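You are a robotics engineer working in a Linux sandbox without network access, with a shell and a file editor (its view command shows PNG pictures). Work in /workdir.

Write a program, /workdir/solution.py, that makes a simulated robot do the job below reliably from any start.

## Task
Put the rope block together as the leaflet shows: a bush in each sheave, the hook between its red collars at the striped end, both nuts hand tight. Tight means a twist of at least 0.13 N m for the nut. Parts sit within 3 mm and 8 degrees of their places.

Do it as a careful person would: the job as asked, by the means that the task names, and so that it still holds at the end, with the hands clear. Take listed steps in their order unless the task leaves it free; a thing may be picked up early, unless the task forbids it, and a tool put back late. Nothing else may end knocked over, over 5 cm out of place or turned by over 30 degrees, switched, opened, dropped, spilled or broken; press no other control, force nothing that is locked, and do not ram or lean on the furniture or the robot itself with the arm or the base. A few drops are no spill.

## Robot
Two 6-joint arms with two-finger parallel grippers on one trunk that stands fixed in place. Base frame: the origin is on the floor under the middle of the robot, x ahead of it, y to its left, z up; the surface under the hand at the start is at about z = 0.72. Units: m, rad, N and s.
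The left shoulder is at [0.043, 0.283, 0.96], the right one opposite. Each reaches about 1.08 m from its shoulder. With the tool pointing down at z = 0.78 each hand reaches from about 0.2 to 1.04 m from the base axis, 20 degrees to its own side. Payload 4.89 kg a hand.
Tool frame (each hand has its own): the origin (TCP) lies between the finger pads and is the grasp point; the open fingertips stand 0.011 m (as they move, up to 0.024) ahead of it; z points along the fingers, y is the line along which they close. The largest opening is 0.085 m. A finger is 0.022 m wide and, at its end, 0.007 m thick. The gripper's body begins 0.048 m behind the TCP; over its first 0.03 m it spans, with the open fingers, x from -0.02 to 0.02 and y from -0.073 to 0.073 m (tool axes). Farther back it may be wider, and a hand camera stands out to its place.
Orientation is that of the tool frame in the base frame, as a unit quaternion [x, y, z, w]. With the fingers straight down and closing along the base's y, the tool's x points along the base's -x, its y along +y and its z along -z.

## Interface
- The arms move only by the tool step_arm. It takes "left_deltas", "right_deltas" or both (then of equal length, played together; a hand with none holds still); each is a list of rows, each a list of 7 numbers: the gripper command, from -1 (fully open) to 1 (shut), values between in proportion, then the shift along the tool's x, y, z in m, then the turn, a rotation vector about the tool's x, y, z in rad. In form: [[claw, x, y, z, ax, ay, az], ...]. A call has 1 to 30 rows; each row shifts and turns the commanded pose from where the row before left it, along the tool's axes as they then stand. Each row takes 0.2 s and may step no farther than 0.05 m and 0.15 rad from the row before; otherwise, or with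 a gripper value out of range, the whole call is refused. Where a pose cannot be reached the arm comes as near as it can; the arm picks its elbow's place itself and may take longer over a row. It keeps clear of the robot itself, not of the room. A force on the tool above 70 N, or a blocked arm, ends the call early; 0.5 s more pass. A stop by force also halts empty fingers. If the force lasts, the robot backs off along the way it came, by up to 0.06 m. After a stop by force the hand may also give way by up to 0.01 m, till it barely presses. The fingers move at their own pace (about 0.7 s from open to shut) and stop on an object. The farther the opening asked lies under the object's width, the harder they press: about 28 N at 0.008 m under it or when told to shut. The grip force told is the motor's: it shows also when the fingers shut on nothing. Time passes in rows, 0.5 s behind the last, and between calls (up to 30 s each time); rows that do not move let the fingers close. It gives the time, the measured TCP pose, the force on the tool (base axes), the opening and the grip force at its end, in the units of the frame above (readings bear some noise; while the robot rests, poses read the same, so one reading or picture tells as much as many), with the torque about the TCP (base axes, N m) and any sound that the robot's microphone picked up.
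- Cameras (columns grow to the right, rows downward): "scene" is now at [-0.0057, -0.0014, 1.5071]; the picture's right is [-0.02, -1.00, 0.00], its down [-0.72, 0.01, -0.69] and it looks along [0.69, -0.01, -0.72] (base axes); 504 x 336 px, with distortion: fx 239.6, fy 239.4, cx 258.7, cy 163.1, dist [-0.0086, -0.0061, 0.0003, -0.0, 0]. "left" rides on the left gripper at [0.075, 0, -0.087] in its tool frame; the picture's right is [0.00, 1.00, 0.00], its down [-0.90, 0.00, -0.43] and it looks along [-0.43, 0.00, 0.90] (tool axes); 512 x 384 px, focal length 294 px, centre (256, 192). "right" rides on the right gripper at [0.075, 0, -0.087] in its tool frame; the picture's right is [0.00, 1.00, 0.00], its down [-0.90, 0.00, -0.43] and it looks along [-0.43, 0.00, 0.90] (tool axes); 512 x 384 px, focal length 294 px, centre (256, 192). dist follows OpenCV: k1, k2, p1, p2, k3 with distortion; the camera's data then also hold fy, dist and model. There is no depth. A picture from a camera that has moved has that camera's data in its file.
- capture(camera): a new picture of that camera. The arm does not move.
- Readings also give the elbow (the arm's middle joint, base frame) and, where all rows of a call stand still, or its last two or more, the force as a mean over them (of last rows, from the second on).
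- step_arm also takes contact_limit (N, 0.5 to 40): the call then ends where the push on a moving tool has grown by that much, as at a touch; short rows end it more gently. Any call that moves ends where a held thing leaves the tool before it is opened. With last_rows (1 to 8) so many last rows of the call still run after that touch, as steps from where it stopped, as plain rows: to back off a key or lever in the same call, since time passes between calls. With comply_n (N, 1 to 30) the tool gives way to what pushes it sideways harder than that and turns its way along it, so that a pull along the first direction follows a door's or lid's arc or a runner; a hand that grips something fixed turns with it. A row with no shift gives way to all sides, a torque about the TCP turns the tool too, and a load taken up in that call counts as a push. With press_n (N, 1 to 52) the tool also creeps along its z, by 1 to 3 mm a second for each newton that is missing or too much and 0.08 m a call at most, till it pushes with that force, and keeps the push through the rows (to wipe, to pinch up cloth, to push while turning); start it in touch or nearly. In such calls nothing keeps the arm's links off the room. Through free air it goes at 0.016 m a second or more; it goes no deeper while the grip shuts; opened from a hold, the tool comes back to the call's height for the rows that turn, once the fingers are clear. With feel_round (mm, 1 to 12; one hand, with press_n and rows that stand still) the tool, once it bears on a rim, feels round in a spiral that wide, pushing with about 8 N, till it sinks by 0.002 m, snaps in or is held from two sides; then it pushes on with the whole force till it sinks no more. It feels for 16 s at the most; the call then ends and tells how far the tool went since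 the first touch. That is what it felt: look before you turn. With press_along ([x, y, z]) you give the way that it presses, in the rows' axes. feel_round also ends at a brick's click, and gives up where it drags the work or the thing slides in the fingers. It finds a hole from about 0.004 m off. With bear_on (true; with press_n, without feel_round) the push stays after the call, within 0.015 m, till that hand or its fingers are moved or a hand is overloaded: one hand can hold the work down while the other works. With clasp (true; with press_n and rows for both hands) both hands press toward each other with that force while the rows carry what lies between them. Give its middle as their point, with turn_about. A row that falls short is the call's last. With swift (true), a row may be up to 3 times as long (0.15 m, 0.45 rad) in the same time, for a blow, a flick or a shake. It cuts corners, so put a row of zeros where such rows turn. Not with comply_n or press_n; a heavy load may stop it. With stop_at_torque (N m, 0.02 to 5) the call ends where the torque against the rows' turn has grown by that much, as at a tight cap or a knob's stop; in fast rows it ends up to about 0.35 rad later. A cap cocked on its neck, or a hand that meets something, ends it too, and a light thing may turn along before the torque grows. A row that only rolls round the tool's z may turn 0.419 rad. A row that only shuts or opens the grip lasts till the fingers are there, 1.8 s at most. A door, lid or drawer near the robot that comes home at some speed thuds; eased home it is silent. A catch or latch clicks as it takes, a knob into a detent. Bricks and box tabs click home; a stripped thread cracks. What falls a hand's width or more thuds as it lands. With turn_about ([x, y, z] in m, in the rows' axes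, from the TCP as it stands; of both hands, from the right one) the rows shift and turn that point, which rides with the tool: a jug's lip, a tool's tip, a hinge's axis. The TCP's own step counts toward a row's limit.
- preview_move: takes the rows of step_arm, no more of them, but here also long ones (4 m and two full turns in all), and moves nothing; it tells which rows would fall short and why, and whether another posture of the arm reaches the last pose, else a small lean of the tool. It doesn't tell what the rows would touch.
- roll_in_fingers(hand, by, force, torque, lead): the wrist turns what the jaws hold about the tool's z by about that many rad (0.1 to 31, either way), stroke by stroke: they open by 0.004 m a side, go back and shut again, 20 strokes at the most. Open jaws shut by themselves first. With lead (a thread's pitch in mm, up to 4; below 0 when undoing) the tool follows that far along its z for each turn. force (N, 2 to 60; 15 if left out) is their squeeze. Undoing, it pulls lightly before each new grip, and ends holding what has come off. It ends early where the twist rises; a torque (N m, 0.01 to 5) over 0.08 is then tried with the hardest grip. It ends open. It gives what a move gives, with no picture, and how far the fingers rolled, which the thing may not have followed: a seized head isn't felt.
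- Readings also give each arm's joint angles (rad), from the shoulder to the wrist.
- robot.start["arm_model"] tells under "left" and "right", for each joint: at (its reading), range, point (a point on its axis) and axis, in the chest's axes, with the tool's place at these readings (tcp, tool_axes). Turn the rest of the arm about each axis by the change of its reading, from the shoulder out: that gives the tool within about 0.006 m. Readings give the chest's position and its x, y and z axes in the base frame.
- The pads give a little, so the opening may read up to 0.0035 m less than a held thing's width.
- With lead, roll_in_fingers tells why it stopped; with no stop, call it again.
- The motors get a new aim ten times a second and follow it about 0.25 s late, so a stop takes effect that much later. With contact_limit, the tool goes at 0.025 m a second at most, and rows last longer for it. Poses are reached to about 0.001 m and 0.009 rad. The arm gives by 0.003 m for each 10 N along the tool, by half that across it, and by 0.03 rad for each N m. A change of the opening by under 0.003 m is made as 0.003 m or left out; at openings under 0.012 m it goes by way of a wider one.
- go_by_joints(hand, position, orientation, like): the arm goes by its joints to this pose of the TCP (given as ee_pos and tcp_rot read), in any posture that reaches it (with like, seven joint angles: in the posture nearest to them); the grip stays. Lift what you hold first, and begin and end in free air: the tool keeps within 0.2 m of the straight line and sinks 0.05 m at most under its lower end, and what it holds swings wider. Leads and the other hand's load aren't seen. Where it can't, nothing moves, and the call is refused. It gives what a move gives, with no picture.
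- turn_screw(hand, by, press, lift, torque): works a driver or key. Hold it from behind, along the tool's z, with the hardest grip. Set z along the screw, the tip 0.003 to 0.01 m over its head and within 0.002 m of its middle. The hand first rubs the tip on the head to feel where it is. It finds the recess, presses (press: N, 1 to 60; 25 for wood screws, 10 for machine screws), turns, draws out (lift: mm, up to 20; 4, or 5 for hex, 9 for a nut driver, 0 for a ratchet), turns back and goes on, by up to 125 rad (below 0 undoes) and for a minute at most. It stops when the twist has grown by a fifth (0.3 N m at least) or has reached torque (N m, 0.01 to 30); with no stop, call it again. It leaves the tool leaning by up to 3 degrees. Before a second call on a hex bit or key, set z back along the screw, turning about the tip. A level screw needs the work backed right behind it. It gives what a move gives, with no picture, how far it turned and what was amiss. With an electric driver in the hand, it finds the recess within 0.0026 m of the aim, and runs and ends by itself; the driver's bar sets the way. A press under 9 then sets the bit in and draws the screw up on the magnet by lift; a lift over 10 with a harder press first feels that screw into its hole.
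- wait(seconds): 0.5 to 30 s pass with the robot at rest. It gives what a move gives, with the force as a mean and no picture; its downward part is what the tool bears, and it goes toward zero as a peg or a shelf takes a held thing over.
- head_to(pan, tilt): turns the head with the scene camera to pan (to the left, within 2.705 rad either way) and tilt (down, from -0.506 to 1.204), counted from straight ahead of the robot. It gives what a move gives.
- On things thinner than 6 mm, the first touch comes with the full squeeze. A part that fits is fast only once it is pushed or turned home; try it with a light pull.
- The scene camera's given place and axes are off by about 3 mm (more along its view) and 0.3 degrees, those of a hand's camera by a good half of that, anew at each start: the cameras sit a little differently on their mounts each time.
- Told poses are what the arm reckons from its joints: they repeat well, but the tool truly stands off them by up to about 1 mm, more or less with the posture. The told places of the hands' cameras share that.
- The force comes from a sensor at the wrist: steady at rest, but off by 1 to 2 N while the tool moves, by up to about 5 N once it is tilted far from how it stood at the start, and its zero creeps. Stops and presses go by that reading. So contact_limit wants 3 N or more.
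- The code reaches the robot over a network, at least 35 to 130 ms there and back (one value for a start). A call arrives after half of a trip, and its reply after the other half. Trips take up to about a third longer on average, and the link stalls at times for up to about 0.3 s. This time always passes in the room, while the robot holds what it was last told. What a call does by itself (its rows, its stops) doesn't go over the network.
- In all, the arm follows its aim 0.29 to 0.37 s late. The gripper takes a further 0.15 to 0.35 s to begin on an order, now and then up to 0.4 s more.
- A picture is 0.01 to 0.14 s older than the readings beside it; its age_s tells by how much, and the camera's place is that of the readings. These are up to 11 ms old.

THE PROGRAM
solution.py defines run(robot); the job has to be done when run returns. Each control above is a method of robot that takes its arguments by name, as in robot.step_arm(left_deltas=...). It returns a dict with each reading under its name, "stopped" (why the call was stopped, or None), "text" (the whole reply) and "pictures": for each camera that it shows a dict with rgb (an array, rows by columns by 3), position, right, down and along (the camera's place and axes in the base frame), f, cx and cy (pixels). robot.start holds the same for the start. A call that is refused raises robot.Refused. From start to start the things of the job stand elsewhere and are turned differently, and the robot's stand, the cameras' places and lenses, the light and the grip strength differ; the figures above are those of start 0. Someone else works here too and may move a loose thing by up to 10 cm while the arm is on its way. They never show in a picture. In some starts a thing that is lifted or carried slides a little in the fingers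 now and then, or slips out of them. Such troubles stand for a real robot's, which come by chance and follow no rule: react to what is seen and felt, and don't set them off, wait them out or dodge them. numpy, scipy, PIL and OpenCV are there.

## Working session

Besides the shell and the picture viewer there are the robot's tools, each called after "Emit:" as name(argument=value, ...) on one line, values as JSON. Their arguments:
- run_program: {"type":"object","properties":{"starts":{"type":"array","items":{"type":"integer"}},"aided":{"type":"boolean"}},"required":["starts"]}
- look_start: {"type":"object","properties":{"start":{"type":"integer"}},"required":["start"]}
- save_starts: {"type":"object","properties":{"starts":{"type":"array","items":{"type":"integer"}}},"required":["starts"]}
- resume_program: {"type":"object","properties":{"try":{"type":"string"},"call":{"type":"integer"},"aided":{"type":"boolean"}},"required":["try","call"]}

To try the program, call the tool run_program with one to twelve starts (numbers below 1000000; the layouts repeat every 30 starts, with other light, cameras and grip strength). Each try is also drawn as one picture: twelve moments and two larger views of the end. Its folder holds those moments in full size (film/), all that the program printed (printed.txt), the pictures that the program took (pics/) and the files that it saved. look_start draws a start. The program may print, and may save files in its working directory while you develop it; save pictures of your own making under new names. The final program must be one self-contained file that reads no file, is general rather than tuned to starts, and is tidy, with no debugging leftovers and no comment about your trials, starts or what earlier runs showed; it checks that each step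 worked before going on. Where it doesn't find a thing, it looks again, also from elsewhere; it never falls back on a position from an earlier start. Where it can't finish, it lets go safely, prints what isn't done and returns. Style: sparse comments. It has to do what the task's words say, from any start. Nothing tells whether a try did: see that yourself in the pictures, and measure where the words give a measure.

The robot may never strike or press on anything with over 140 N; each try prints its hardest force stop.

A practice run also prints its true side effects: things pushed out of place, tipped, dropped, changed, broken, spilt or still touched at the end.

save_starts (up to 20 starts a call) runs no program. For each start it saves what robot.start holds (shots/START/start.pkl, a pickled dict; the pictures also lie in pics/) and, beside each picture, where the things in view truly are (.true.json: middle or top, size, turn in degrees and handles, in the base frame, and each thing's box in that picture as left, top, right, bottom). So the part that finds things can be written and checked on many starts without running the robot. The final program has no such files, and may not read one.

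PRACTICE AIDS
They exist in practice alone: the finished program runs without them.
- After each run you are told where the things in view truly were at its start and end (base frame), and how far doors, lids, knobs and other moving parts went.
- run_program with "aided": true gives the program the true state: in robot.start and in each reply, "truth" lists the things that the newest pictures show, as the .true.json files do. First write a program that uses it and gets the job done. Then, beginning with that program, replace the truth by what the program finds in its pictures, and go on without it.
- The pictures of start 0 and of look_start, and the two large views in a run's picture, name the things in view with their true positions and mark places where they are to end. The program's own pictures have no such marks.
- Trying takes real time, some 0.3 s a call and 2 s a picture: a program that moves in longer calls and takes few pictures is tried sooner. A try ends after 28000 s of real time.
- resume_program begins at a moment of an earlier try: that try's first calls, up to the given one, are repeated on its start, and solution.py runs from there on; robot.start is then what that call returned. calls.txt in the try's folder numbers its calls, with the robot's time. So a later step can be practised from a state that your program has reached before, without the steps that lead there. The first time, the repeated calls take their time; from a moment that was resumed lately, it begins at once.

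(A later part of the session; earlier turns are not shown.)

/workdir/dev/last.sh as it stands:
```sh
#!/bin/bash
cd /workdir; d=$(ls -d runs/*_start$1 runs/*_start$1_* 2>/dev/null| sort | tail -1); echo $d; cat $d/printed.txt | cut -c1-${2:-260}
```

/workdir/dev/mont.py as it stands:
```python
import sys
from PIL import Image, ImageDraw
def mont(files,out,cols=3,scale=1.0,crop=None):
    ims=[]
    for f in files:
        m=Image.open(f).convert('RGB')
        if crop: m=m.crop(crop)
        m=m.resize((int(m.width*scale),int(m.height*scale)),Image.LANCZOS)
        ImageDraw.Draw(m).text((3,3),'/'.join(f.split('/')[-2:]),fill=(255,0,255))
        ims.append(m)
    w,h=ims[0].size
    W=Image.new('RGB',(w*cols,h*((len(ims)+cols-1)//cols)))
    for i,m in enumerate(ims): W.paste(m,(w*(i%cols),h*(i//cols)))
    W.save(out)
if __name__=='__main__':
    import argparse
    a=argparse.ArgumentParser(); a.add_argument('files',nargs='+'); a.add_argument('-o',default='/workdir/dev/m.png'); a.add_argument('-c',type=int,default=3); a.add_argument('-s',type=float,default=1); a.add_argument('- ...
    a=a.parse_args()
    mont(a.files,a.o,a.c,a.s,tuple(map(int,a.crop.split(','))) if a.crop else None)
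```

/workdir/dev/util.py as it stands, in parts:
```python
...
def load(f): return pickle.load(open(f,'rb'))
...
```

```bash
/workdir/dev/last.sh 0
```

```text
runs/008_start0
[29 48s] calibrated left True 0.7197487884622754 [-0.3  -0.06 -1.32 -0.31 -0.08 -0.25 -0.04 -0.01 -0.5  -0.    0.03 -0.09 -0.26  0.29 -0.44 -0.11 -0.41  0.3   0.64  0.53  0.21 -0.22 -0.43  0.02  0.2 ]
[40 73s] calibrated right True 0.7197441351755784 [-1.23  0.37 -1.08  0.6  -0.8  -0.16  0.01 -0.13 -0.51  0.   -0.54 -0.41  0.22  0.04 -0.23 -0.49  0.42 -0.43  1.09 -0.11  0.36  0.38  0.19  0.71 -0.95]
[40 73s] === step 0 collar 
[42 74s] part collar right [620.4  -81.86 719.54] -5.750099761021985 0.9724770784378052
[50 87s] held collar match 0.80 seen 0.58 moved [ 0.25 -0.1   0.05] gap 0.0229
[50 87s] block match 0.93 seen 0.91 [705.05 -12.78 720.06] 1.771436298599518
[52 90s] hover error [0.67 0.04]
[53 94s] lowered True left [ 0.27 -0.06 -0.77] [0.3, 0.8, 0.9] [-0.11, 0.03, 0.01]
[54 96s] === step 1 spacer 
[58 101s] part spacer right [617.05 110.94 719.53] -8.335584356823158 0.9644386768341064
[66 113s] held spacer match 0.72 seen 0.48 moved [-0.85 -0.46  0.03] gap 0.017
[66 113s] block match 0.89 seen 0.95 [705.01 -12.81 719.71] 1.802351029361895
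[68 116s] hover error [0.07 0.44]
[69 120s] lowered True left [ 0.27  0.34 -0.31] [0.0, 0.4, 0.9] [-0.05, 0.0, 0.02]
[70 122s] === step 2 bush 
[74 127s] part bush right [606.29 -22.8  719.78] 3.4075524058976847 0.8545454740524292
[82 139s] held bush match 0.63 seen 0.52 moved [-0.25 -0.06  0.02] gap 0.0195
[82 139s] block match 0.87 seen 0.91 [704.88 -12.69 719.54] 1.6671160025255092
[84 142s] hover error [-0.26 -0.06]
[85 146s] lowered True left [-0.26  0.14 -0.27] [0.2, 0.3, 0.7] [-0.05, -0.02, 0.02]
[86 148s] === step 3 sheave 
[90 153s] part sheave right [627.67 212.54 719.71] 2.165532039641049 0.8779212236404419
[98 165s] held sheave match 0.74 seen 0.89 moved [-0.3  -0.08 -0.36] gap 0.0573
[98 165s] block match 0.86 seen 0.79 [705.04 -12.45 719.72] 1.6947005587122415
[100 168s] hover error [ 0.02 -0.22]
[101 172s] lowered True left [-0.18 -0.22  0.74] [0.5, 0.2, -1.5] [-0.04, 0.06, 0.02]
[102 173s] === step 4 middle plate 
[106 182s] part middle plate left [751.24 193.99 734.4 ] -55.82970107210818 0.9864864945411682
[114 195s] held middle plate match 0.96 seen 0.85 moved [ 2.31 -1.1   0.  ] gap 0.066
[114 195s] block match 0.80 seen 0.66 [704.   -14.93 719.72] 2.0037855263243967
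[116 198s] hover error [-0.14 -0.2 ]
[117 201s] lowered True left [ 0.06 -0.3   0.7 ] [0.0, 0.1, 0.7] [0.0, -0.01, 0.02]
[118 202s] === step 5 hook 
[123 214s] part hook right [876.82 -45.25 720.43] -114.33217724678691 0.6871795058250427
[131 228s] held hook match 0.13 seen 0.69 moved [0.12 2.16 0.  ] gap 0.0279
[131 228s] block match 0.84 seen 0.54 [704.99 -13.02 719.79] 2.1432044625311772
[133 231s] hover error [0.94 0.01]
[134 232s] lowered True left [ 0.94  0.11 48.33] [1.0, 0.4, -1.3] [-0.09, 0.07, 0.01]
Traceback (most recent call last):
  File "solution.py", line 1160, in run
    try: job.work()
         ~~~~~~~~^^
  File "solution.py", line 1103, in work
    self.do(STEPS[self.done])
    ~~~~~~~^^^^^^^^^^^^^^^^^^
  File "solution.py", line 1091, in do
    self.put_on(hand2, step)
    ~~~~~~~~~~~^^^^^^^^^^^^^
  File "solution.py", line 1062, in put_on
    raise RuntimeError('stuck')
RuntimeError: stuck
```

```bash
cd /workdir/runs/008_start0; python3 ../../dev/mont.py d098.png d114.png d131.png d135.png -c 2 -s 0.8; python3 - <<'E'
import pickle,numpy as np
for n in (123,131,135):
    d=pickle.load(open(f'v{n}.pkl','rb')); print(d['tool'][:3,3].round(4),[t for t in d['truth'] if t['name']=='hook'])
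E
```

```text
[ 0.878  -0.0429  0.8188] [{'name': 'hook', 'centre': [0.86, -0.085, 0.727], 'size': [0.112, 0.061, 0.019], 'yaw': -114.0, 'tilt': 0, 'foot_top_z': [0.718, 0.736]}]
[0.7435 0.0364 0.8303] [{'name': 'hook', 'centre': [0.772, 0.037, 0.778], 'size': [0.112, 0.061, 0.019], 'yaw': 0.0, 'tilt': 49, 'foot_top_z': [0.729, 0.827]}]
[ 0.7721 -0.0127  0.8099] [{'name': 'hook', 'centre': [0.802, -0.013, 0.76], 'size': [0.112, 0.061, 0.019], 'yaw': -1.0, 'tilt': 46, 'foot_top_z': [0.713, 0.807]}]
```

View /workdir/dev/m.png

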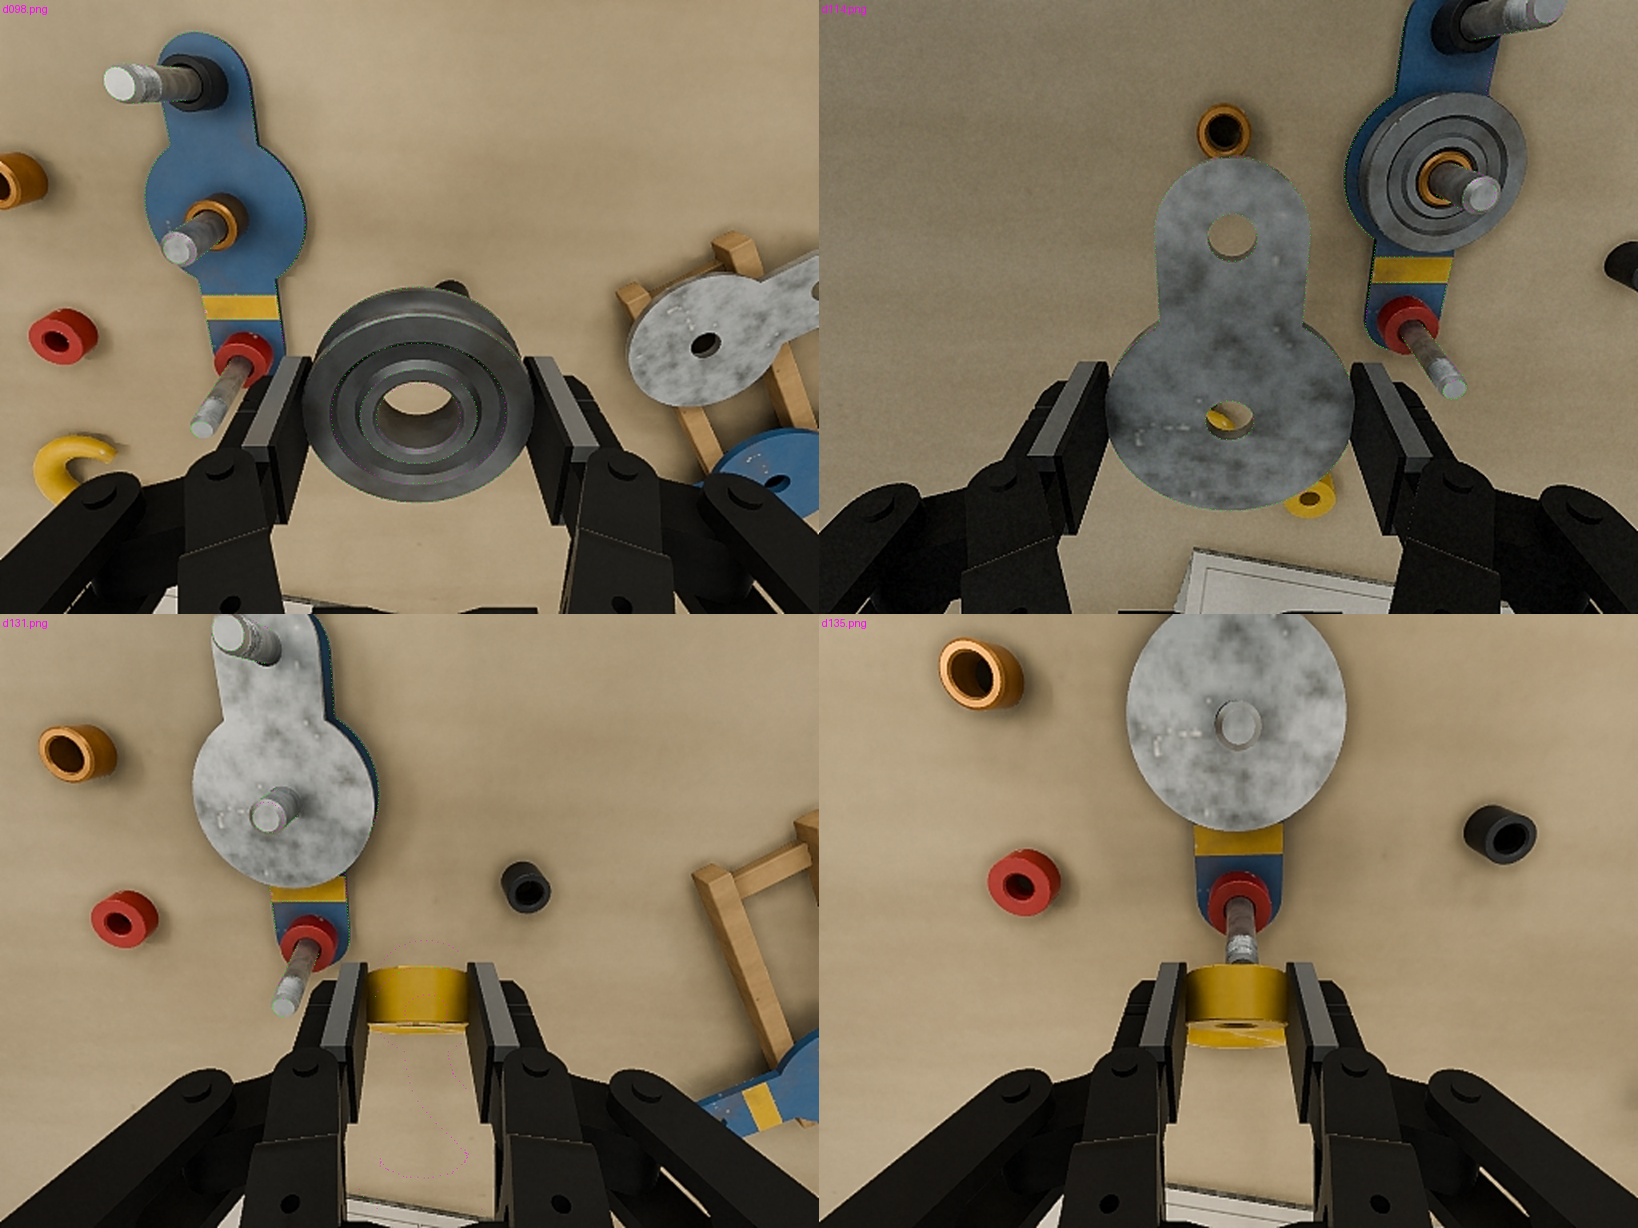

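```bash
cd /workdir/dev; ls -la; wc -l *.py; cat build.sh; cat p1_shapes.py
```

```text
total 3704
drwxr-xr-x 2 agent agent    4096 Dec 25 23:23 .
drwxr-xr-x 7 agent agent    4096 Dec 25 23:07 ..
-rw-r--r-- 1 agent agent 1605244 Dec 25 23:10 a.png
-rw-r--r-- 1 agent agent    2312 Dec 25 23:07 base.py
-rwxr-xr-x 1 agent agent     169 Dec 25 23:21 build.sh
-rw-r--r-- 1 agent agent    2978 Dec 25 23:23 dbg.py
-rw-r--r-- 1 agent agent     441 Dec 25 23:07 e1.py
-rw-r--r-- 1 agent agent    1614 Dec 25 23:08 e2.py
-rw-r--r-- 1 agent agent    1408 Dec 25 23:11 e3.py
-rwxr-xr-x 1 agent agent     145 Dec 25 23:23 last.sh
-rw-r--r-- 1 agent agent     563 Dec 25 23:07 lay.py
-rw-r--r-- 1 agent agent 2068407 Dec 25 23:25 m.png
-rw-r--r-- 1 agent agent     928 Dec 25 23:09 mont.py
-rw-r--r-- 1 agent agent   10152 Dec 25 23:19 p1_shapes.py
-rw-r--r-- 1 agent agent   15089 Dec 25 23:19 p2_vision.py
-rw-r--r-- 1 agent agent    6628 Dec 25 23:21 p3_hand.py
-rw-r--r-- 1 agent agent   18200 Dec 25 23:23 p4_task.py
-rw-r--r-- 1 agent agent     995 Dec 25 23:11 reach.py
-rw-r--r-- 1 agent agent     354 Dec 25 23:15 t.py
-rw-r--r-- 1 agent agent    3010 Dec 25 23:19 tdet.py
-rw-r--r-- 1 agent agent    1285 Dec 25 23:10 util.py
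   56 base.py
   56 dbg.py
    9 e1.py
   36 e2.py
   25 e3.py
   14 lay.py
   19 mont.py
  242 p1_shapes.py
  316 p2_vision.py
  151 p3_hand.py
  396 p4_task.py
   19 reach.py
    8 t.py
   54 tdet.py
   23 util.py
 1424 total
#!/bin/bash
cd /workdir/dev; cat p1_shapes.py p2_vision.py p3_hand.py p4_task.py "$@" > ../solution.py; python3 -c "import ast;ast.parse(open('../solution.py').read())"
"""Assembles the two-sheave rope block in the order of its leaflet."""
import cv2
import numpy as np
from scipy import ndimage
from scipy.optimize import least_squares
from scipy.spatial.transform import Rotation

MM = 0.001
UP = np.array([0.0, 0.0, 1.0])


# ---------------------------------------------------------------- poses

def pose(position=(0, 0, 0), yaw=0.0, turn=None):
    T = np.eye(4)
    T[:3, :3] = Rotation.from_rotvec((0, 0, yaw) if turn is None else turn).as_matrix()
    T[:3, 3] = position
    return T


def carry(T, points):
    return np.asarray(points) @ T[:3, :3].T + T[:3, 3]


def shifted(T, by):
    return pose(by) @ T


def yaw_of(T):
    return np.arctan2(T[1, 0], T[0, 0])


def tilt_of(T):
    return np.arccos(np.clip(abs(T[2, 2]), 0, 1))


def wrap(angle, period=2 * np.pi):
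    return (angle + period / 2) % period - period / 2


def unit(v):
    return v / np.maximum(np.linalg.norm(v, axis=-1, keepdims=True), 1e-12)


def apart(A, B):
    return np.linalg.norm(A[:2, 3] - B[:2, 3])


def tool_down(position, yaw=0.0, lean=0.0):
    """Fingers down; at yaw 0 the camera is on the robot's side and looks ahead."""
    return pose(position, yaw) @ np.diag([-1.0, 1, -1, 1]) @ pose(turn=(0, lean, 0))


def tool_yaw(T):
    return np.arctan2(-T[0, 1], T[1, 1])


inv = np.linalg.inv


# ---------------------------------------------------------------- the parts

class Shape:
    """A flat part in its own frame: bars (x0, x1, radius) less bores (x, radius), in mm."""

    def __init__(self, name, colour, height, bars, bores=(), period=0.0, rings=()):
        self.name, self.colour, self.height, self.period = name, colour, height * MM, period
        self.bars = np.array(bars, float) * MM
        self.bores = np.array(bores, float).reshape(-1, 2) * MM
        self.rings = np.array(rings, float) * MM
        self.width = 2 * self.bars[0, 2]
        self.pins, self.stripe, self.tube = (), None, None

    def body(self, xy):
        x, y = xy[..., 0], xy[..., 1]
        return np.min([np.hypot(x - np.clip(x, a, b), y) - r for a, b, r in self.bars], axis=0)

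    def outside(self, xy):
        """Distance from the outline, below 0 within it."""
        d = self.body(xy)
        if self.tube is not None:
            to_tube = np.linalg.norm(xy[..., None, :] - self.tube[:, :2], axis=-1)
            d = np.minimum(d, (to_tube - self.tube[:, 2]).min(-1))
        return d

    def distance(self, points):
        """Roughly how far points are from the part and from all that is under it."""
        d = np.maximum(self.outside(points[:, :2]), points[:, 2] - self.height)
        for x, r, top in self.pins:
            d = np.minimum(d, np.maximum(np.hypot(points[:, 0] - x, points[:, 1]) - r, points[:, 2] - top))
        return d

    def prepare(self):
        grid = np.stack(np.meshgrid(np.arange(-90, 115, 0.5), np.arange(-50, 50, 0.5)), -1) * MM
        depth = self.outside(grid)
        solid = grid[depth < 0]
        self.area, self.middle = len(solid) * 0.25 * MM ** 2, np.append(solid.mean(0), 0)
        self.reach = np.linalg.norm(solid, axis=1).max()
        face = depth < -(0.8 * MM if self.area < 1e-3 else 2 * MM)
        for x, r in self.bores:
            face &= np.hypot(grid[..., 0] - x, grid[..., 1]) > r + 0.9 * MM
        if self.stripe is not None:
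            face &= np.abs(grid[..., 0] - self.stripe.mean()) > 8 * MM
        pick = np.random.default_rng(0).choice
        self.face = pick(grid[face], 120, replace=False)
        self.around = pick(grid[(depth > 3 * MM) & (depth < 7 * MM)], 120, replace=False)
        self.rim, self.normal = self.outline()
        return self

    def outline(self):
        rim, normal = [], []
        for a, b, r in self.bars:
            p, n = circle(0, r)
            p[:, 0] += np.where(n[:, 0] > 0, b, a)
            rim.append(p), normal.append(n)
            for side in (-1, 1):
                x = np.arange(a + MM, b, 1.5 * MM)
                rim.append(np.c_[x, 0 * x + side * r]), normal.append(np.c_[0 * x, 0 * x + side])
        rim, normal = np.vstack(rim), np.vstack(normal)
        keep = self.outside(rim + 1.5 * MM * normal) > 1.45 * MM
        return rim[keep], normal[keep]

    def edges(self, eye):
        """Points on the edges that a camera at eye can see, with their tangents."""
        points, tangents = [], []

        def add(xy, z, normal):
            points.append(np.c_[xy, np.zeros(len(xy)) + z])
            tangents.append(np.c_[-normal[:, 1], normal[:, 0], np.zeros(len(xy))])

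        def add_flanks(x, r, z):
            away = np.arccos(min(1.0, r / max(np.hypot(eye[0] - x, eye[1]), 1e-6)))
            for angle in np.arctan2(eye[1], eye[0] - x) + np.array([-away, away]):
                if away > 1.0:
                    points.append(np.c_[0 * z + x + r * np.cos(angle), 0 * z + r * np.sin(angle), z])
                    tangents.append(np.tile(UP, (len(z), 1)))

        top = self.height if eye[2] > self.height / 2 else 0.0
        add(self.rim, top, self.normal)
        facing = (unit(eye - np.append(self.rim, np.zeros((len(self.rim), 1)), 1))[:, :2]
                  * self.normal).sum(1) * self.height > 1.2 * MM
        add(self.rim[facing], self.height - top, self.normal[facing])
        for x, r in [*([] if self.pins else self.bores), *((0, r) for r in self.rings)]:
            p, n = circle(x, r)
            add(p, top, n)
        if self.stripe is not None:
            y = np.arange(-14, 15, 2) * MM
            for x in self.stripe:
                add(np.c_[0 * y + x, y], top, np.c_[0 * y + 1, 0 * y])
        if self.tube is not None:
            line = np.c_[self.tube[:, :2], np.full(len(self.tube), self.height / 2)]
            along = unit(np.gradient(line, axis=0))
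            across = unit(np.cross(along, eye - line)) * self.tube[:, 2:]
            for side in (-1, 1):
                points.append((line + side * across)[3:-1]), tangents.append(along[3:-1])
        if not self.period and not len(self.rings):
            add_flanks(0, self.width / 2, np.arange(1.5 * MM, self.height - MM, MM))
        points, tangents = [np.vstack(points)], [np.vstack(tangents)]
        free = ~self.hides(points[0], eye, 1.5 * MM, body=False)
        points, tangents = [points[0][free]], [tangents[0][free]]
        for x, r, top in self.pins:
            p, n = circle(x, r - MM)
            add(p, top, n)
            add_flanks(x, r, np.arange(8 * MM, top - 2 * MM, 3 * MM))
        return np.vstack(points), np.vstack(tangents)

    def hides(self, points, eye, margin, body=True):
        """Which lines of sight from points to the eye pass through this part."""
        hidden = np.zeros(len(points), bool)
        sight = eye - points
        if body:
            rise = np.where(np.abs(sight[:, 2]) < 1e-6, 1e-6, sight[:, 2])
            for z in np.linspace(0, self.height, 3 if self.height < 5 * MM else 7):
                share = (z - points[:, 2]) / rise
                hit = points[:, :2] + share[:, None] * sight[:, :2]
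                hidden |= (share > 0.002) & (share < 1) & (self.outside(hit) < margin)
        for x, r, top in self.pins:
            flat = sight[:, :2]
            share = (((x, 0) - points[:, :2]) * flat).sum(1) / np.maximum((flat ** 2).sum(1), 1e-9)
            share = np.clip(share, 0, np.maximum((top - points[:, 2]) / sight[:, 2], 0))
            nearest = points[:, :2] + share[:, None] * flat
            hidden |= (share > 0) & (np.linalg.norm(nearest - (x, 0), axis=1) < r + margin)
        return hidden


class Hexagon(Shape):
    SIDES = np.array([(np.cos(a), np.sin(a)) for a in np.arange(6) * np.pi / 3])

    def body(self, xy):
        return (xy @ self.SIDES.T).max(-1) - self.width / 2

    def outline(self):
        steps = np.linspace(-0.22, 0.22, 6) * self.width
        rim = [n * self.width / 2 + s * np.array([-n[1], n[0]]) for n in self.SIDES for s in steps]
        return np.array(rim), np.repeat(self.SIDES, len(steps), axis=0)


def circle(x, r):
    count = max(24, int(2 * np.pi * r / (1.5 * MM)) // 4 * 4)
    angles = (np.arange(count) + 0.5) * 2 * np.pi / count
    normal = np.c_[np.cos(angles), np.sin(angles)]
    return normal * r + (x, 0), normal


TURN = 2 * np.pi
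PLAIN, AXLE, STRIPED = -50 * MM, 0.0, 66 * MM
PIN_TOP = {PLAIN: 60 * MM, AXLE: 48 * MM, STRIPED: 60 * MM}
CHEEK = [(0, 0, 33), (-50, 66, 17)], [(-50, 5.4), (0, 6.4), (66, 5.4)]

BACK = Shape('back cheek', 'blue', 4, *CHEEK, TURN)
FRONT = Shape('front cheek', 'blue', 4, *CHEEK, TURN)
PLATE = Shape('middle plate', 'grey', 4, [(0, 0, 33), (-50, 0, 17)], [(-50, 5.4), (0, 6.4)], TURN)
SHEAVE = Shape('sheave', 'grey', 16, [(0, 0, 28.5)], [(0, 10.4)], rings=(14.5, 21.5))
BUSH = Shape('bush', 'gold', 17, [(0, 0, 9.6)], [(0, 6.5)])
SPACER = Shape('spacer', 'black', 17, [(0, 0, 9)], [(0, 5.7)])
COLLAR = Shape('collar', 'red', 12, [(0, 0, 12)], [(0, 5.6)])
NUT = Hexagon('nut', 'grey', 11, [(0, 0, 8.5)], [(0, 5.2)], TURN / 6)
HOOK = Shape('hook', 'gold', 14, [(0, 0, 14)], [(0, 5.6)], TURN)

BACK.pins = [(x, 6 * MM if x == AXLE else 5 * MM, top) for x, top in PIN_TOP.items()]
BACK.stripe = FRONT.stripe = np.array([36, 48]) * MM
HOOK_LINE = np.array([
    (12, 0, 6.3), (22, 0, 6.4), (32, 2, 6.7), (40, 7, 7), (48, 13.5, 7.2), (57, 19, 7.3),
    (66, 20.5, 7.3), (75, 18, 7.3), (83, 11, 7.2), (86, 0, 7), (84, -10, 6.6), (77, -18, 5.8),
    (68, -21, 4.8), (61, -19.5, 3.8)]) * MM
HOOK.tube = ndimage.zoom(HOOK_LINE, (4, 1), order=1)
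for _shape in (BACK, FRONT, PLATE, SHEAVE, BUSH, SPACER, COLLAR, NUT, HOOK):
    _shape.prepare()

# The leaflet's steps: the part, its pin, and the height of its seat over the table.
STEPS = [(shape, pin, seat * MM) for shape, pin, seat in (
    (COLLAR, STRIPED, 4), (SPACER, PLAIN, 4), (BUSH, AXLE, 4),
    (SHEAVE, AXLE, 4), (PLATE, AXLE, 21), (HOOK, STRIPED, 16),
    (COLLAR, STRIPED, 30), (SPACER, PLAIN, 25), (BUSH, AXLE, 25),
    (SHEAVE, AXLE, 25), (FRONT, AXLE, 42), (NUT, PLAIN, 46), (NUT, STRIPED, 46))]


def fingertips(gap):
    """How far the fingertips stand ahead of the TCP at this opening."""
    return np.sqrt(0.057 ** 2 - ((gap - 0.0125) / 2) ** 2) - 0.0327
```

```bash
cd /workdir/dev; cat p2_vision.py
```

```text
# ---------------------------------------------------------------- seeing

def ramp(value, low, high):
    return np.clip((value - low) / (high - low), 0, 1)


def sample(image, pixels):
    flat = pixels.reshape(-1, 2).astype(np.float32)
    padded = np.resize(flat, (len(flat) // 1024 + 1, 1024, 2))
    values = cv2.remap(image, padded, None, cv2.INTER_LINEAR)
    return values.reshape(-1, *image.shape[2:])[:len(flat)].reshape(pixels.shape[:-1] + image.shape[2:])


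def told_place(picture):
    axes = np.array([picture[k] for k in ('right', 'down', 'along')], float).T
    return pose(picture['position'], turn=Rotation.from_matrix(axes).as_rotvec())


class Camera:
    """What a hand's camera can see from one place, past its own fingers."""

    def __init__(self, picture, place, tool, gap):
        self.f, self.centre = picture['f'], np.array([picture['cx'], picture['cy']]) - 0.5
        self.size = picture['rgb'].shape[:2]
        self.place, self.eye, self.tool = place, place[:3, 3], tool
        self.open_view = self.past_fingers(gap)

    def project(self, points, place=None):
        place = self.place if place is None else place
        q = (points - place[:3, 3]) @ place[:3, :3]
        return self.centre + self.f * q[..., :2] / np.maximum(q[..., 2:], 0.01)

    def onto(self, pixels, z):
        xy = (np.asarray(pixels, float) - self.centre) / self.f
        ray = np.concatenate([xy, np.ones_like(xy[..., :1])], -1) @ self.place[:3, :3].T
        return self.eye + ray * (z - self.eye[2]) / np.minimum(ray[..., 2:], -0.05)

    def past_fingers(self, gap):
        mask = np.ones(self.size, np.uint8)
        inner, tip = gap / 2, fingertips(gap)
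        solids = [[(11, inner, tip), (11, inner + 8 * MM, tip), (11, inner, tip - 0.04),
                   (8, inner + 0.015, tip - 0.01), (8, inner + 0.016, tip - 0.04)],
                  [(14, inner, tip - 0.04), (12, inner + 0.03, tip - 0.04),
                   (19, min(inner, 0.014), -0.06), (19, 0.075, -0.06), (12, 0.075, -0.045)]]
        for side in (-1, 1):
            for solid in solids:
                corners = [(s * x * MM, side * y, z) for x, y, z in solid for s in (-1, 1)]
                pixels = self.project(carry(self.tool, corners))
                cv2.fillConvexPoly(mask, cv2.convexHull(np.round(pixels).astype(np.int32)), 0)
        mask = cv2.erode(mask, np.ones((7, 7), np.uint8))
        mask[:3] = mask[-10:] = mask[:, :3] = mask[:, -3:] = 0
        return mask.astype(np.float32)

    def visible(self, points, others=()):
        seen = sample(self.open_view, self.project(points)) > 0.99
        for shape, T in others:
            back = inv(T)
            seen &= ~shape.hides(carry(back, points), carry(back, self.eye), 1.5 * MM)
        return seen

    def edges(self, shape, T, others=()):
        """The model's visible edge points, their normals in the picture, and their share."""
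        points, tangents = shape.edges(carry(inv(T), self.eye))
        seen = self.visible(carry(T, points), others)
        points, tangents = points[seen], tangents[seen]
        along = unit(self.project(carry(T, points + 1e-4 * tangents)) - self.project(carry(T, points)))
        return points, along[:, ::-1] * (1, -1), seen.mean()


class View(Camera):
    """A picture of a hand's camera, with its colours told from the table's."""

    def __init__(self, picture, mount, tool, gap, table):
        self.told, self.table = told_place(picture), table
        super().__init__(picture, self.told @ mount, tool, gap)
        self.rgb = np.asarray(picture['rgb'], np.float32)
        self.colours = self.classify()
        logs = np.log(cv2.GaussianBlur(self.rgb, (0, 0), 0.6) + 30)
        light = logs.mean(2, keepdims=True)
        self.tones = np.dstack([light, 1.2 * (logs - light)]).astype(np.float32)

    def classify(self):
        logs = np.log(cv2.GaussianBlur(self.rgb, (0, 0), 0.8) + 8)
        tone = np.dstack([logs[..., 0] - logs[..., 1], logs[..., 2] - logs[..., 1], logs.mean(2)])
        rows, columns = self.size
        small = tone[2::4, 2::4]
        floor = self.onto(np.dstack(np.meshgrid(np.arange(2, columns, 4), np.arange(2, rows, 4))),
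                          self.table)
        open_view = self.open_view[2::4, 2::4] > 0
        likely = open_view & (np.abs(floor[..., 0] - 0.7) < 0.22) & (np.abs(floor[..., 1]) < 0.62)
        seeds = small[likely if likely.sum() > 500 else open_view][:, :2]
        some = seeds[::max(1, len(seeds) // 300)]
        wood = some[np.argmax((np.abs(some[:, None] - some).sum(2) < 0.05).sum(1))]
        weight = (open_view & (np.abs(small[..., :2] - wood).sum(2) < 0.09)).astype(np.float32)
        overall = small[weight > 0].mean(0)
        local = ((cv2.GaussianBlur(small * weight[..., None], (0, 0), 8) + 0.02 * overall)
                 / (cv2.GaussianBlur(weight, (0, 0), 8)[..., None] + 0.02))
        r, b, light = np.moveaxis(tone - cv2.resize(local, (columns, rows)), 2, 0)
        blue, red = ramp(b - r, 0.45, 0.6), ramp(r + 0.7 * np.minimum(b, 0), 0.2, 0.35)
        maps = {
            'blue': blue,
            'grey': ramp(b - r, 0.08, 0.15) * (1 - blue) * ramp(light, -1.0, -0.75),
            'red': red,
            'gold': ramp(r - b, 0.18, 0.32) * ramp(light, -1.7, -1.3) * (1 - red),
            'black': ramp(-light, 0.5, 0.8) * ramp(b - r, -0.12, -0.02) * (1 - blue),
            'table': (1 - ramp(np.abs(b - r), 0.08, 0.15)) * ramp(light, -1.0, -0.7)}
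        return {name: (value * self.open_view).astype(np.float32) for name, value in maps.items()}

    def contrast(self, pixels, normals):
        along = normals[..., ::-1] * (0.7, -0.7)
        step = sum(sample(self.tones, pixels + 0.7 * normals + s * along)
                   - sample(self.tones, pixels - 0.7 * normals + s * along) for s in (-1, 1))
        return np.linalg.norm(step, axis=-1) / 2

    def nearest_edges(self, pixels, normals, span):
        """For each pixel the best edge along its normal: its offset and its strength."""
        offsets = np.arange(-span - 0.5, span + 0.51, 0.25)
        g = self.contrast(pixels[:, None] + offsets[:, None] * normals[:, None], normals[:, None])
        g = ndimage.gaussian_filter1d(g, 1.2, axis=1)
        before, at, after = g[:, :-2], g[:, 1:-1], g[:, 2:]
        merit = ((at > before) & (at >= after)) * np.sqrt(at) * np.exp(-(offsets[1:-1] / span) ** 2)
        i, k = np.arange(len(g)), merit.argmax(1)
        bend = np.minimum(before[i, k] - 2 * at[i, k] + after[i, k], -1e-9)
        offset = offsets[k + 1] + np.clip(0.125 * (before[i, k] - after[i, k]) / bend, -0.2, 0.2)
        return offset, at[i, k] * (merit[i, k] > 0)

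    def share(self, colour, xy, z, T, others=()):
        """How much of these points of a part shows this colour; None if few are in view."""
        points = carry(T, np.c_[xy, np.full(len(xy), z)])
        points = points[self.visible(points, others)]
        if len(points) < 0.15 * len(xy):
            return None
        return sample(self.colours[colour], self.project(points)).mean()


class Fit:
    """A part's model drawn onto a picture's edges.

    slack: how far the start may be off, along and about the part's own axes.
    """

    def __init__(self, view, shape, start, slack, others=(), spans=(3, 2, 1.5, 1.5)):
        self.view, self.shape, self.others = view, shape, others
        self.T, self.match, self.seen = start, 0.0, 0.0
        slack, change = np.asarray(slack, float), np.zeros(6)

        def moved(c):
            return start @ pose(c[:3] * slack[:3], turn=c[3:] * slack[3:])

        for span in spans:
            points, normals, self.seen = view.edges(shape, moved(change), others)
            if len(points) < 12:
                return
            pixels = view.project(carry(moved(change), points))
            offset, strength = view.nearest_edges(pixels, normals, span)
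            found = pixels + offset[:, None] * normals
            trust = ramp(strength, 0.02, 0.1)

            def misses(c):
                return ((view.project(carry(moved(c), points)) - found) * normals).sum(1)

            for _ in range(3):
                miss = misses(change)
                slope = np.array([misses(change + 1e-3 * e) - miss for e in np.eye(6)]).T / 1e-3
                weight = trust / (1 + (miss / (span / 3)) ** 2)
                change = change - np.linalg.solve(slope.T * weight @ slope + np.eye(6),
                                                  slope.T * weight @ miss + change)
        self.T = moved(change)
        close = (np.abs(misses(change)) < 1.0) * trust
        self.match = close.mean()
        self.pairs = points, found, normals, close

    def colour(self):
        top = self.shape.height * (carry(inv(self.T), self.view.eye)[2] > 0)
        return self.view.share(self.shape.colour, self.shape.face, top, self.T, self.others) or 0.0


def search(view, shape, starts, radius, others=(), axes=((1, 0, 0), (0, 1, 0))):
    """The shift of one of these poses whose edges fall best on the picture's."""
    best, best_score = starts[0], -1.0
    step = max(0.9 * np.linalg.norm(starts[0][:3, 3] - view.eye) / view.f, radius / 12)
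    line = np.arange(-round(radius / step), round(radius / step) + 1) * step
    shifts = np.dstack(np.meshgrid(line, line)).reshape(-1, 2) @ np.array(axes, float)
    for T in starts:
        points, normals, _ = view.edges(shape, T, others)
        if len(points) < 12:
            continue
        thin = slice(None, None, 1 + len(points) // 130)
        pixels = view.project(carry(T, points[thin]) + shifts[:, None])
        scores = np.minimum(view.contrast(pixels, normals[thin]), 0.2).mean(1)
        if scores.max() > best_score:
            best, best_score = shifted(T, shifts[scores.argmax()]), scores.max()
    return best


def yaws_by_colour(view, shape, middle, z):
    """The pose of a long part that best covers its colour near this blob."""
    line = np.arange(-4, 5) * 5 * MM
    shifts = np.dstack(np.meshgrid(line, line, [0.0])).reshape(-1, 3)
    own = view.colours[shape.colour]
    groups = [(shape.face[:60], own, 1.0), (shape.around[:60], own, -1.0)]
    if shape.stripe is not None:
        band = np.array([(shape.stripe.mean(), y * MM) for y in range(-12, 13, 6)])
        groups.append((band, view.colours['gold'], 0.3))
    best, best_score = None, -np.inf
    for yaw in np.arange(0, TURN, TURN / 48):
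        T = pose((*middle[:2], z), yaw) @ pose(-shape.middle)
        scores = 0
        for xy, colour, sign in groups:
            points = carry(T, np.c_[xy, np.full(len(xy), 0.7 * shape.height)]) + shifts[:, None]
            scores = scores + sign * sample(colour, view.project(points)).mean(1)
        if scores.max() > best_score:
            best, best_score = shifted(T, shifts[scores.argmax()]), scores.max()
    return best


def lying_flat(height=1.0 * MM):
    return 5 * MM, 5 * MM, height, 1e-4, 1e-4, 0.2


def settle(view, shape, T, radius, others=(), spread=0.07, slack=lying_flat()):
    """Fits a part that lies flat within radius of this pose."""
    if not shape.period:
        turns = [0.0]
    elif shape is NUT:
        turns = np.arange(-3, 3) * TURN / 36
    else:
        turns = np.arange(-round(spread / 0.023), round(spread / 0.023) + 1) * 0.023
    starts = [T @ pose(shape.middle, turn) @ pose(-shape.middle) for turn in turns]
    return Fit(view, shape, search(view, shape, starts, radius, others), slack, others)


def blobs(view, colour, z, least, most):
    """Where patches of this colour lie, if their area on the level z is within bounds."""
    mask = (view.colours[colour] > 0.5).astype(np.uint8)
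    mask = cv2.morphologyEx(mask, cv2.MORPH_CLOSE, np.ones((3, 3), np.uint8))
    _, _, stats, centres = cv2.connectedComponentsWithStats(mask)
    for stat, centre in zip(stats[1:], centres[1:]):
        at, right, below = view.onto(centre + np.array([(0, 0), (1, 0), (0, 1)]), z)
        if least < stat[4] * abs(np.cross(right - at, below - at)[2]) < most:
            yield at


REST = 14 * MM


def detect(view, shape, others=(), near=None, within=np.inf):
    """All parts of one kind that lie flat in this view, the best fit first."""
    levels = [view.table + REST, view.table] if shape in (FRONT, PLATE) else [view.table]
    most = 1.6 * shape.area + 1.6 * shape.width * shape.height
    if shape.period == TURN:
        most *= 1.6
    fits = []
    for at in blobs(view, shape.colour, levels[0] + shape.height / 2, 0.25 * shape.area, most):
        if not (0.35 < at[0] < 1.05 and abs(at[1]) < 0.72):
            continue
        if near is not None and np.linalg.norm(at[:2] - near[:2]) > within:
            continue
        if not view.visible(at[None] - UP * shape.height / 2, others)[0]:
            continue
        tries = []
        for z in levels:
            T = pose((at[0], at[1], z))
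            if shape.period == TURN:
                T = yaws_by_colour(view, shape, at, z)
            tries.append(settle(view, shape, T, 6 * MM + 0.1 * shape.width * (not shape.period), others))
        fit = max(tries, key=lambda f: f.match)
        if genuine(fit) and all(apart(fit.T, f.T) > shape.width / 2 for f in fits):
            fits.append(fit)
    return sorted(fits, key=lambda f: -f.match)


def genuine(fit):
    view, shape = fit.view, fit.shape
    if fit.match < 0.5 or fit.seen < 0.6 or fit.colour() < 0.4:
        return False
    on_table = view.share('table', shape.around, view.table - fit.T[2, 3], fit.T,
                          [*fit.others, (shape, fit.T)])
    if on_table is not None and on_table < 0.4:
        return False
    if shape in (BACK, FRONT):
        pins = pin_share(view, fit.T)
        return pins is not None and (pins > 0.3) == (shape is BACK)
    return True


def pin_share(view, T):
    """How far pins are seen to stand on a cheek at this pose."""
    points = [(x, 0, z) for x, top in PIN_TOP.items() for z in np.linspace(0.6, 0.97, 6) * top]
    points = carry(shifted(T, (0, 0, view.table - T[2, 3])), points)
    points = points[view.visible(points)]
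    return sample(view.colours['grey'], view.project(points)).mean() if len(points) > 8 else None


def overlap(a, b):
    """Whether two things, each with a shape and a pose T, claim the same place."""
    if a.shape.area < b.shape.area:
        a, b = b, a
    points = carry(inv(a.T) @ b.T, np.c_[b.shape.face, np.zeros(len(b.shape.face))])
    return (a.shape.outside(points[:, :2]) < MM).mean() > 0.4


def detect_all(view, shapes, others=()):
    """The parts of these kinds in a view; of two that claim one place the better is kept."""
    fits = [fit for shape in shapes for fit in detect(view, shape, others)]
    kept = []
    for fit in sorted(fits, key=lambda f: -(f.match * f.colour() + 0.3 * (f.shape.area > 7e-4))):
        if any(overlap(fit, k) for k in kept):
            continue
        if not view.visible(carry(fit.T, [fit.shape.middle + UP * fit.shape.height]),
                            [(k.shape, k.T) for k in kept if k.shape is BACK])[0]:
            continue
        kept.append(fit)
    return kept
```

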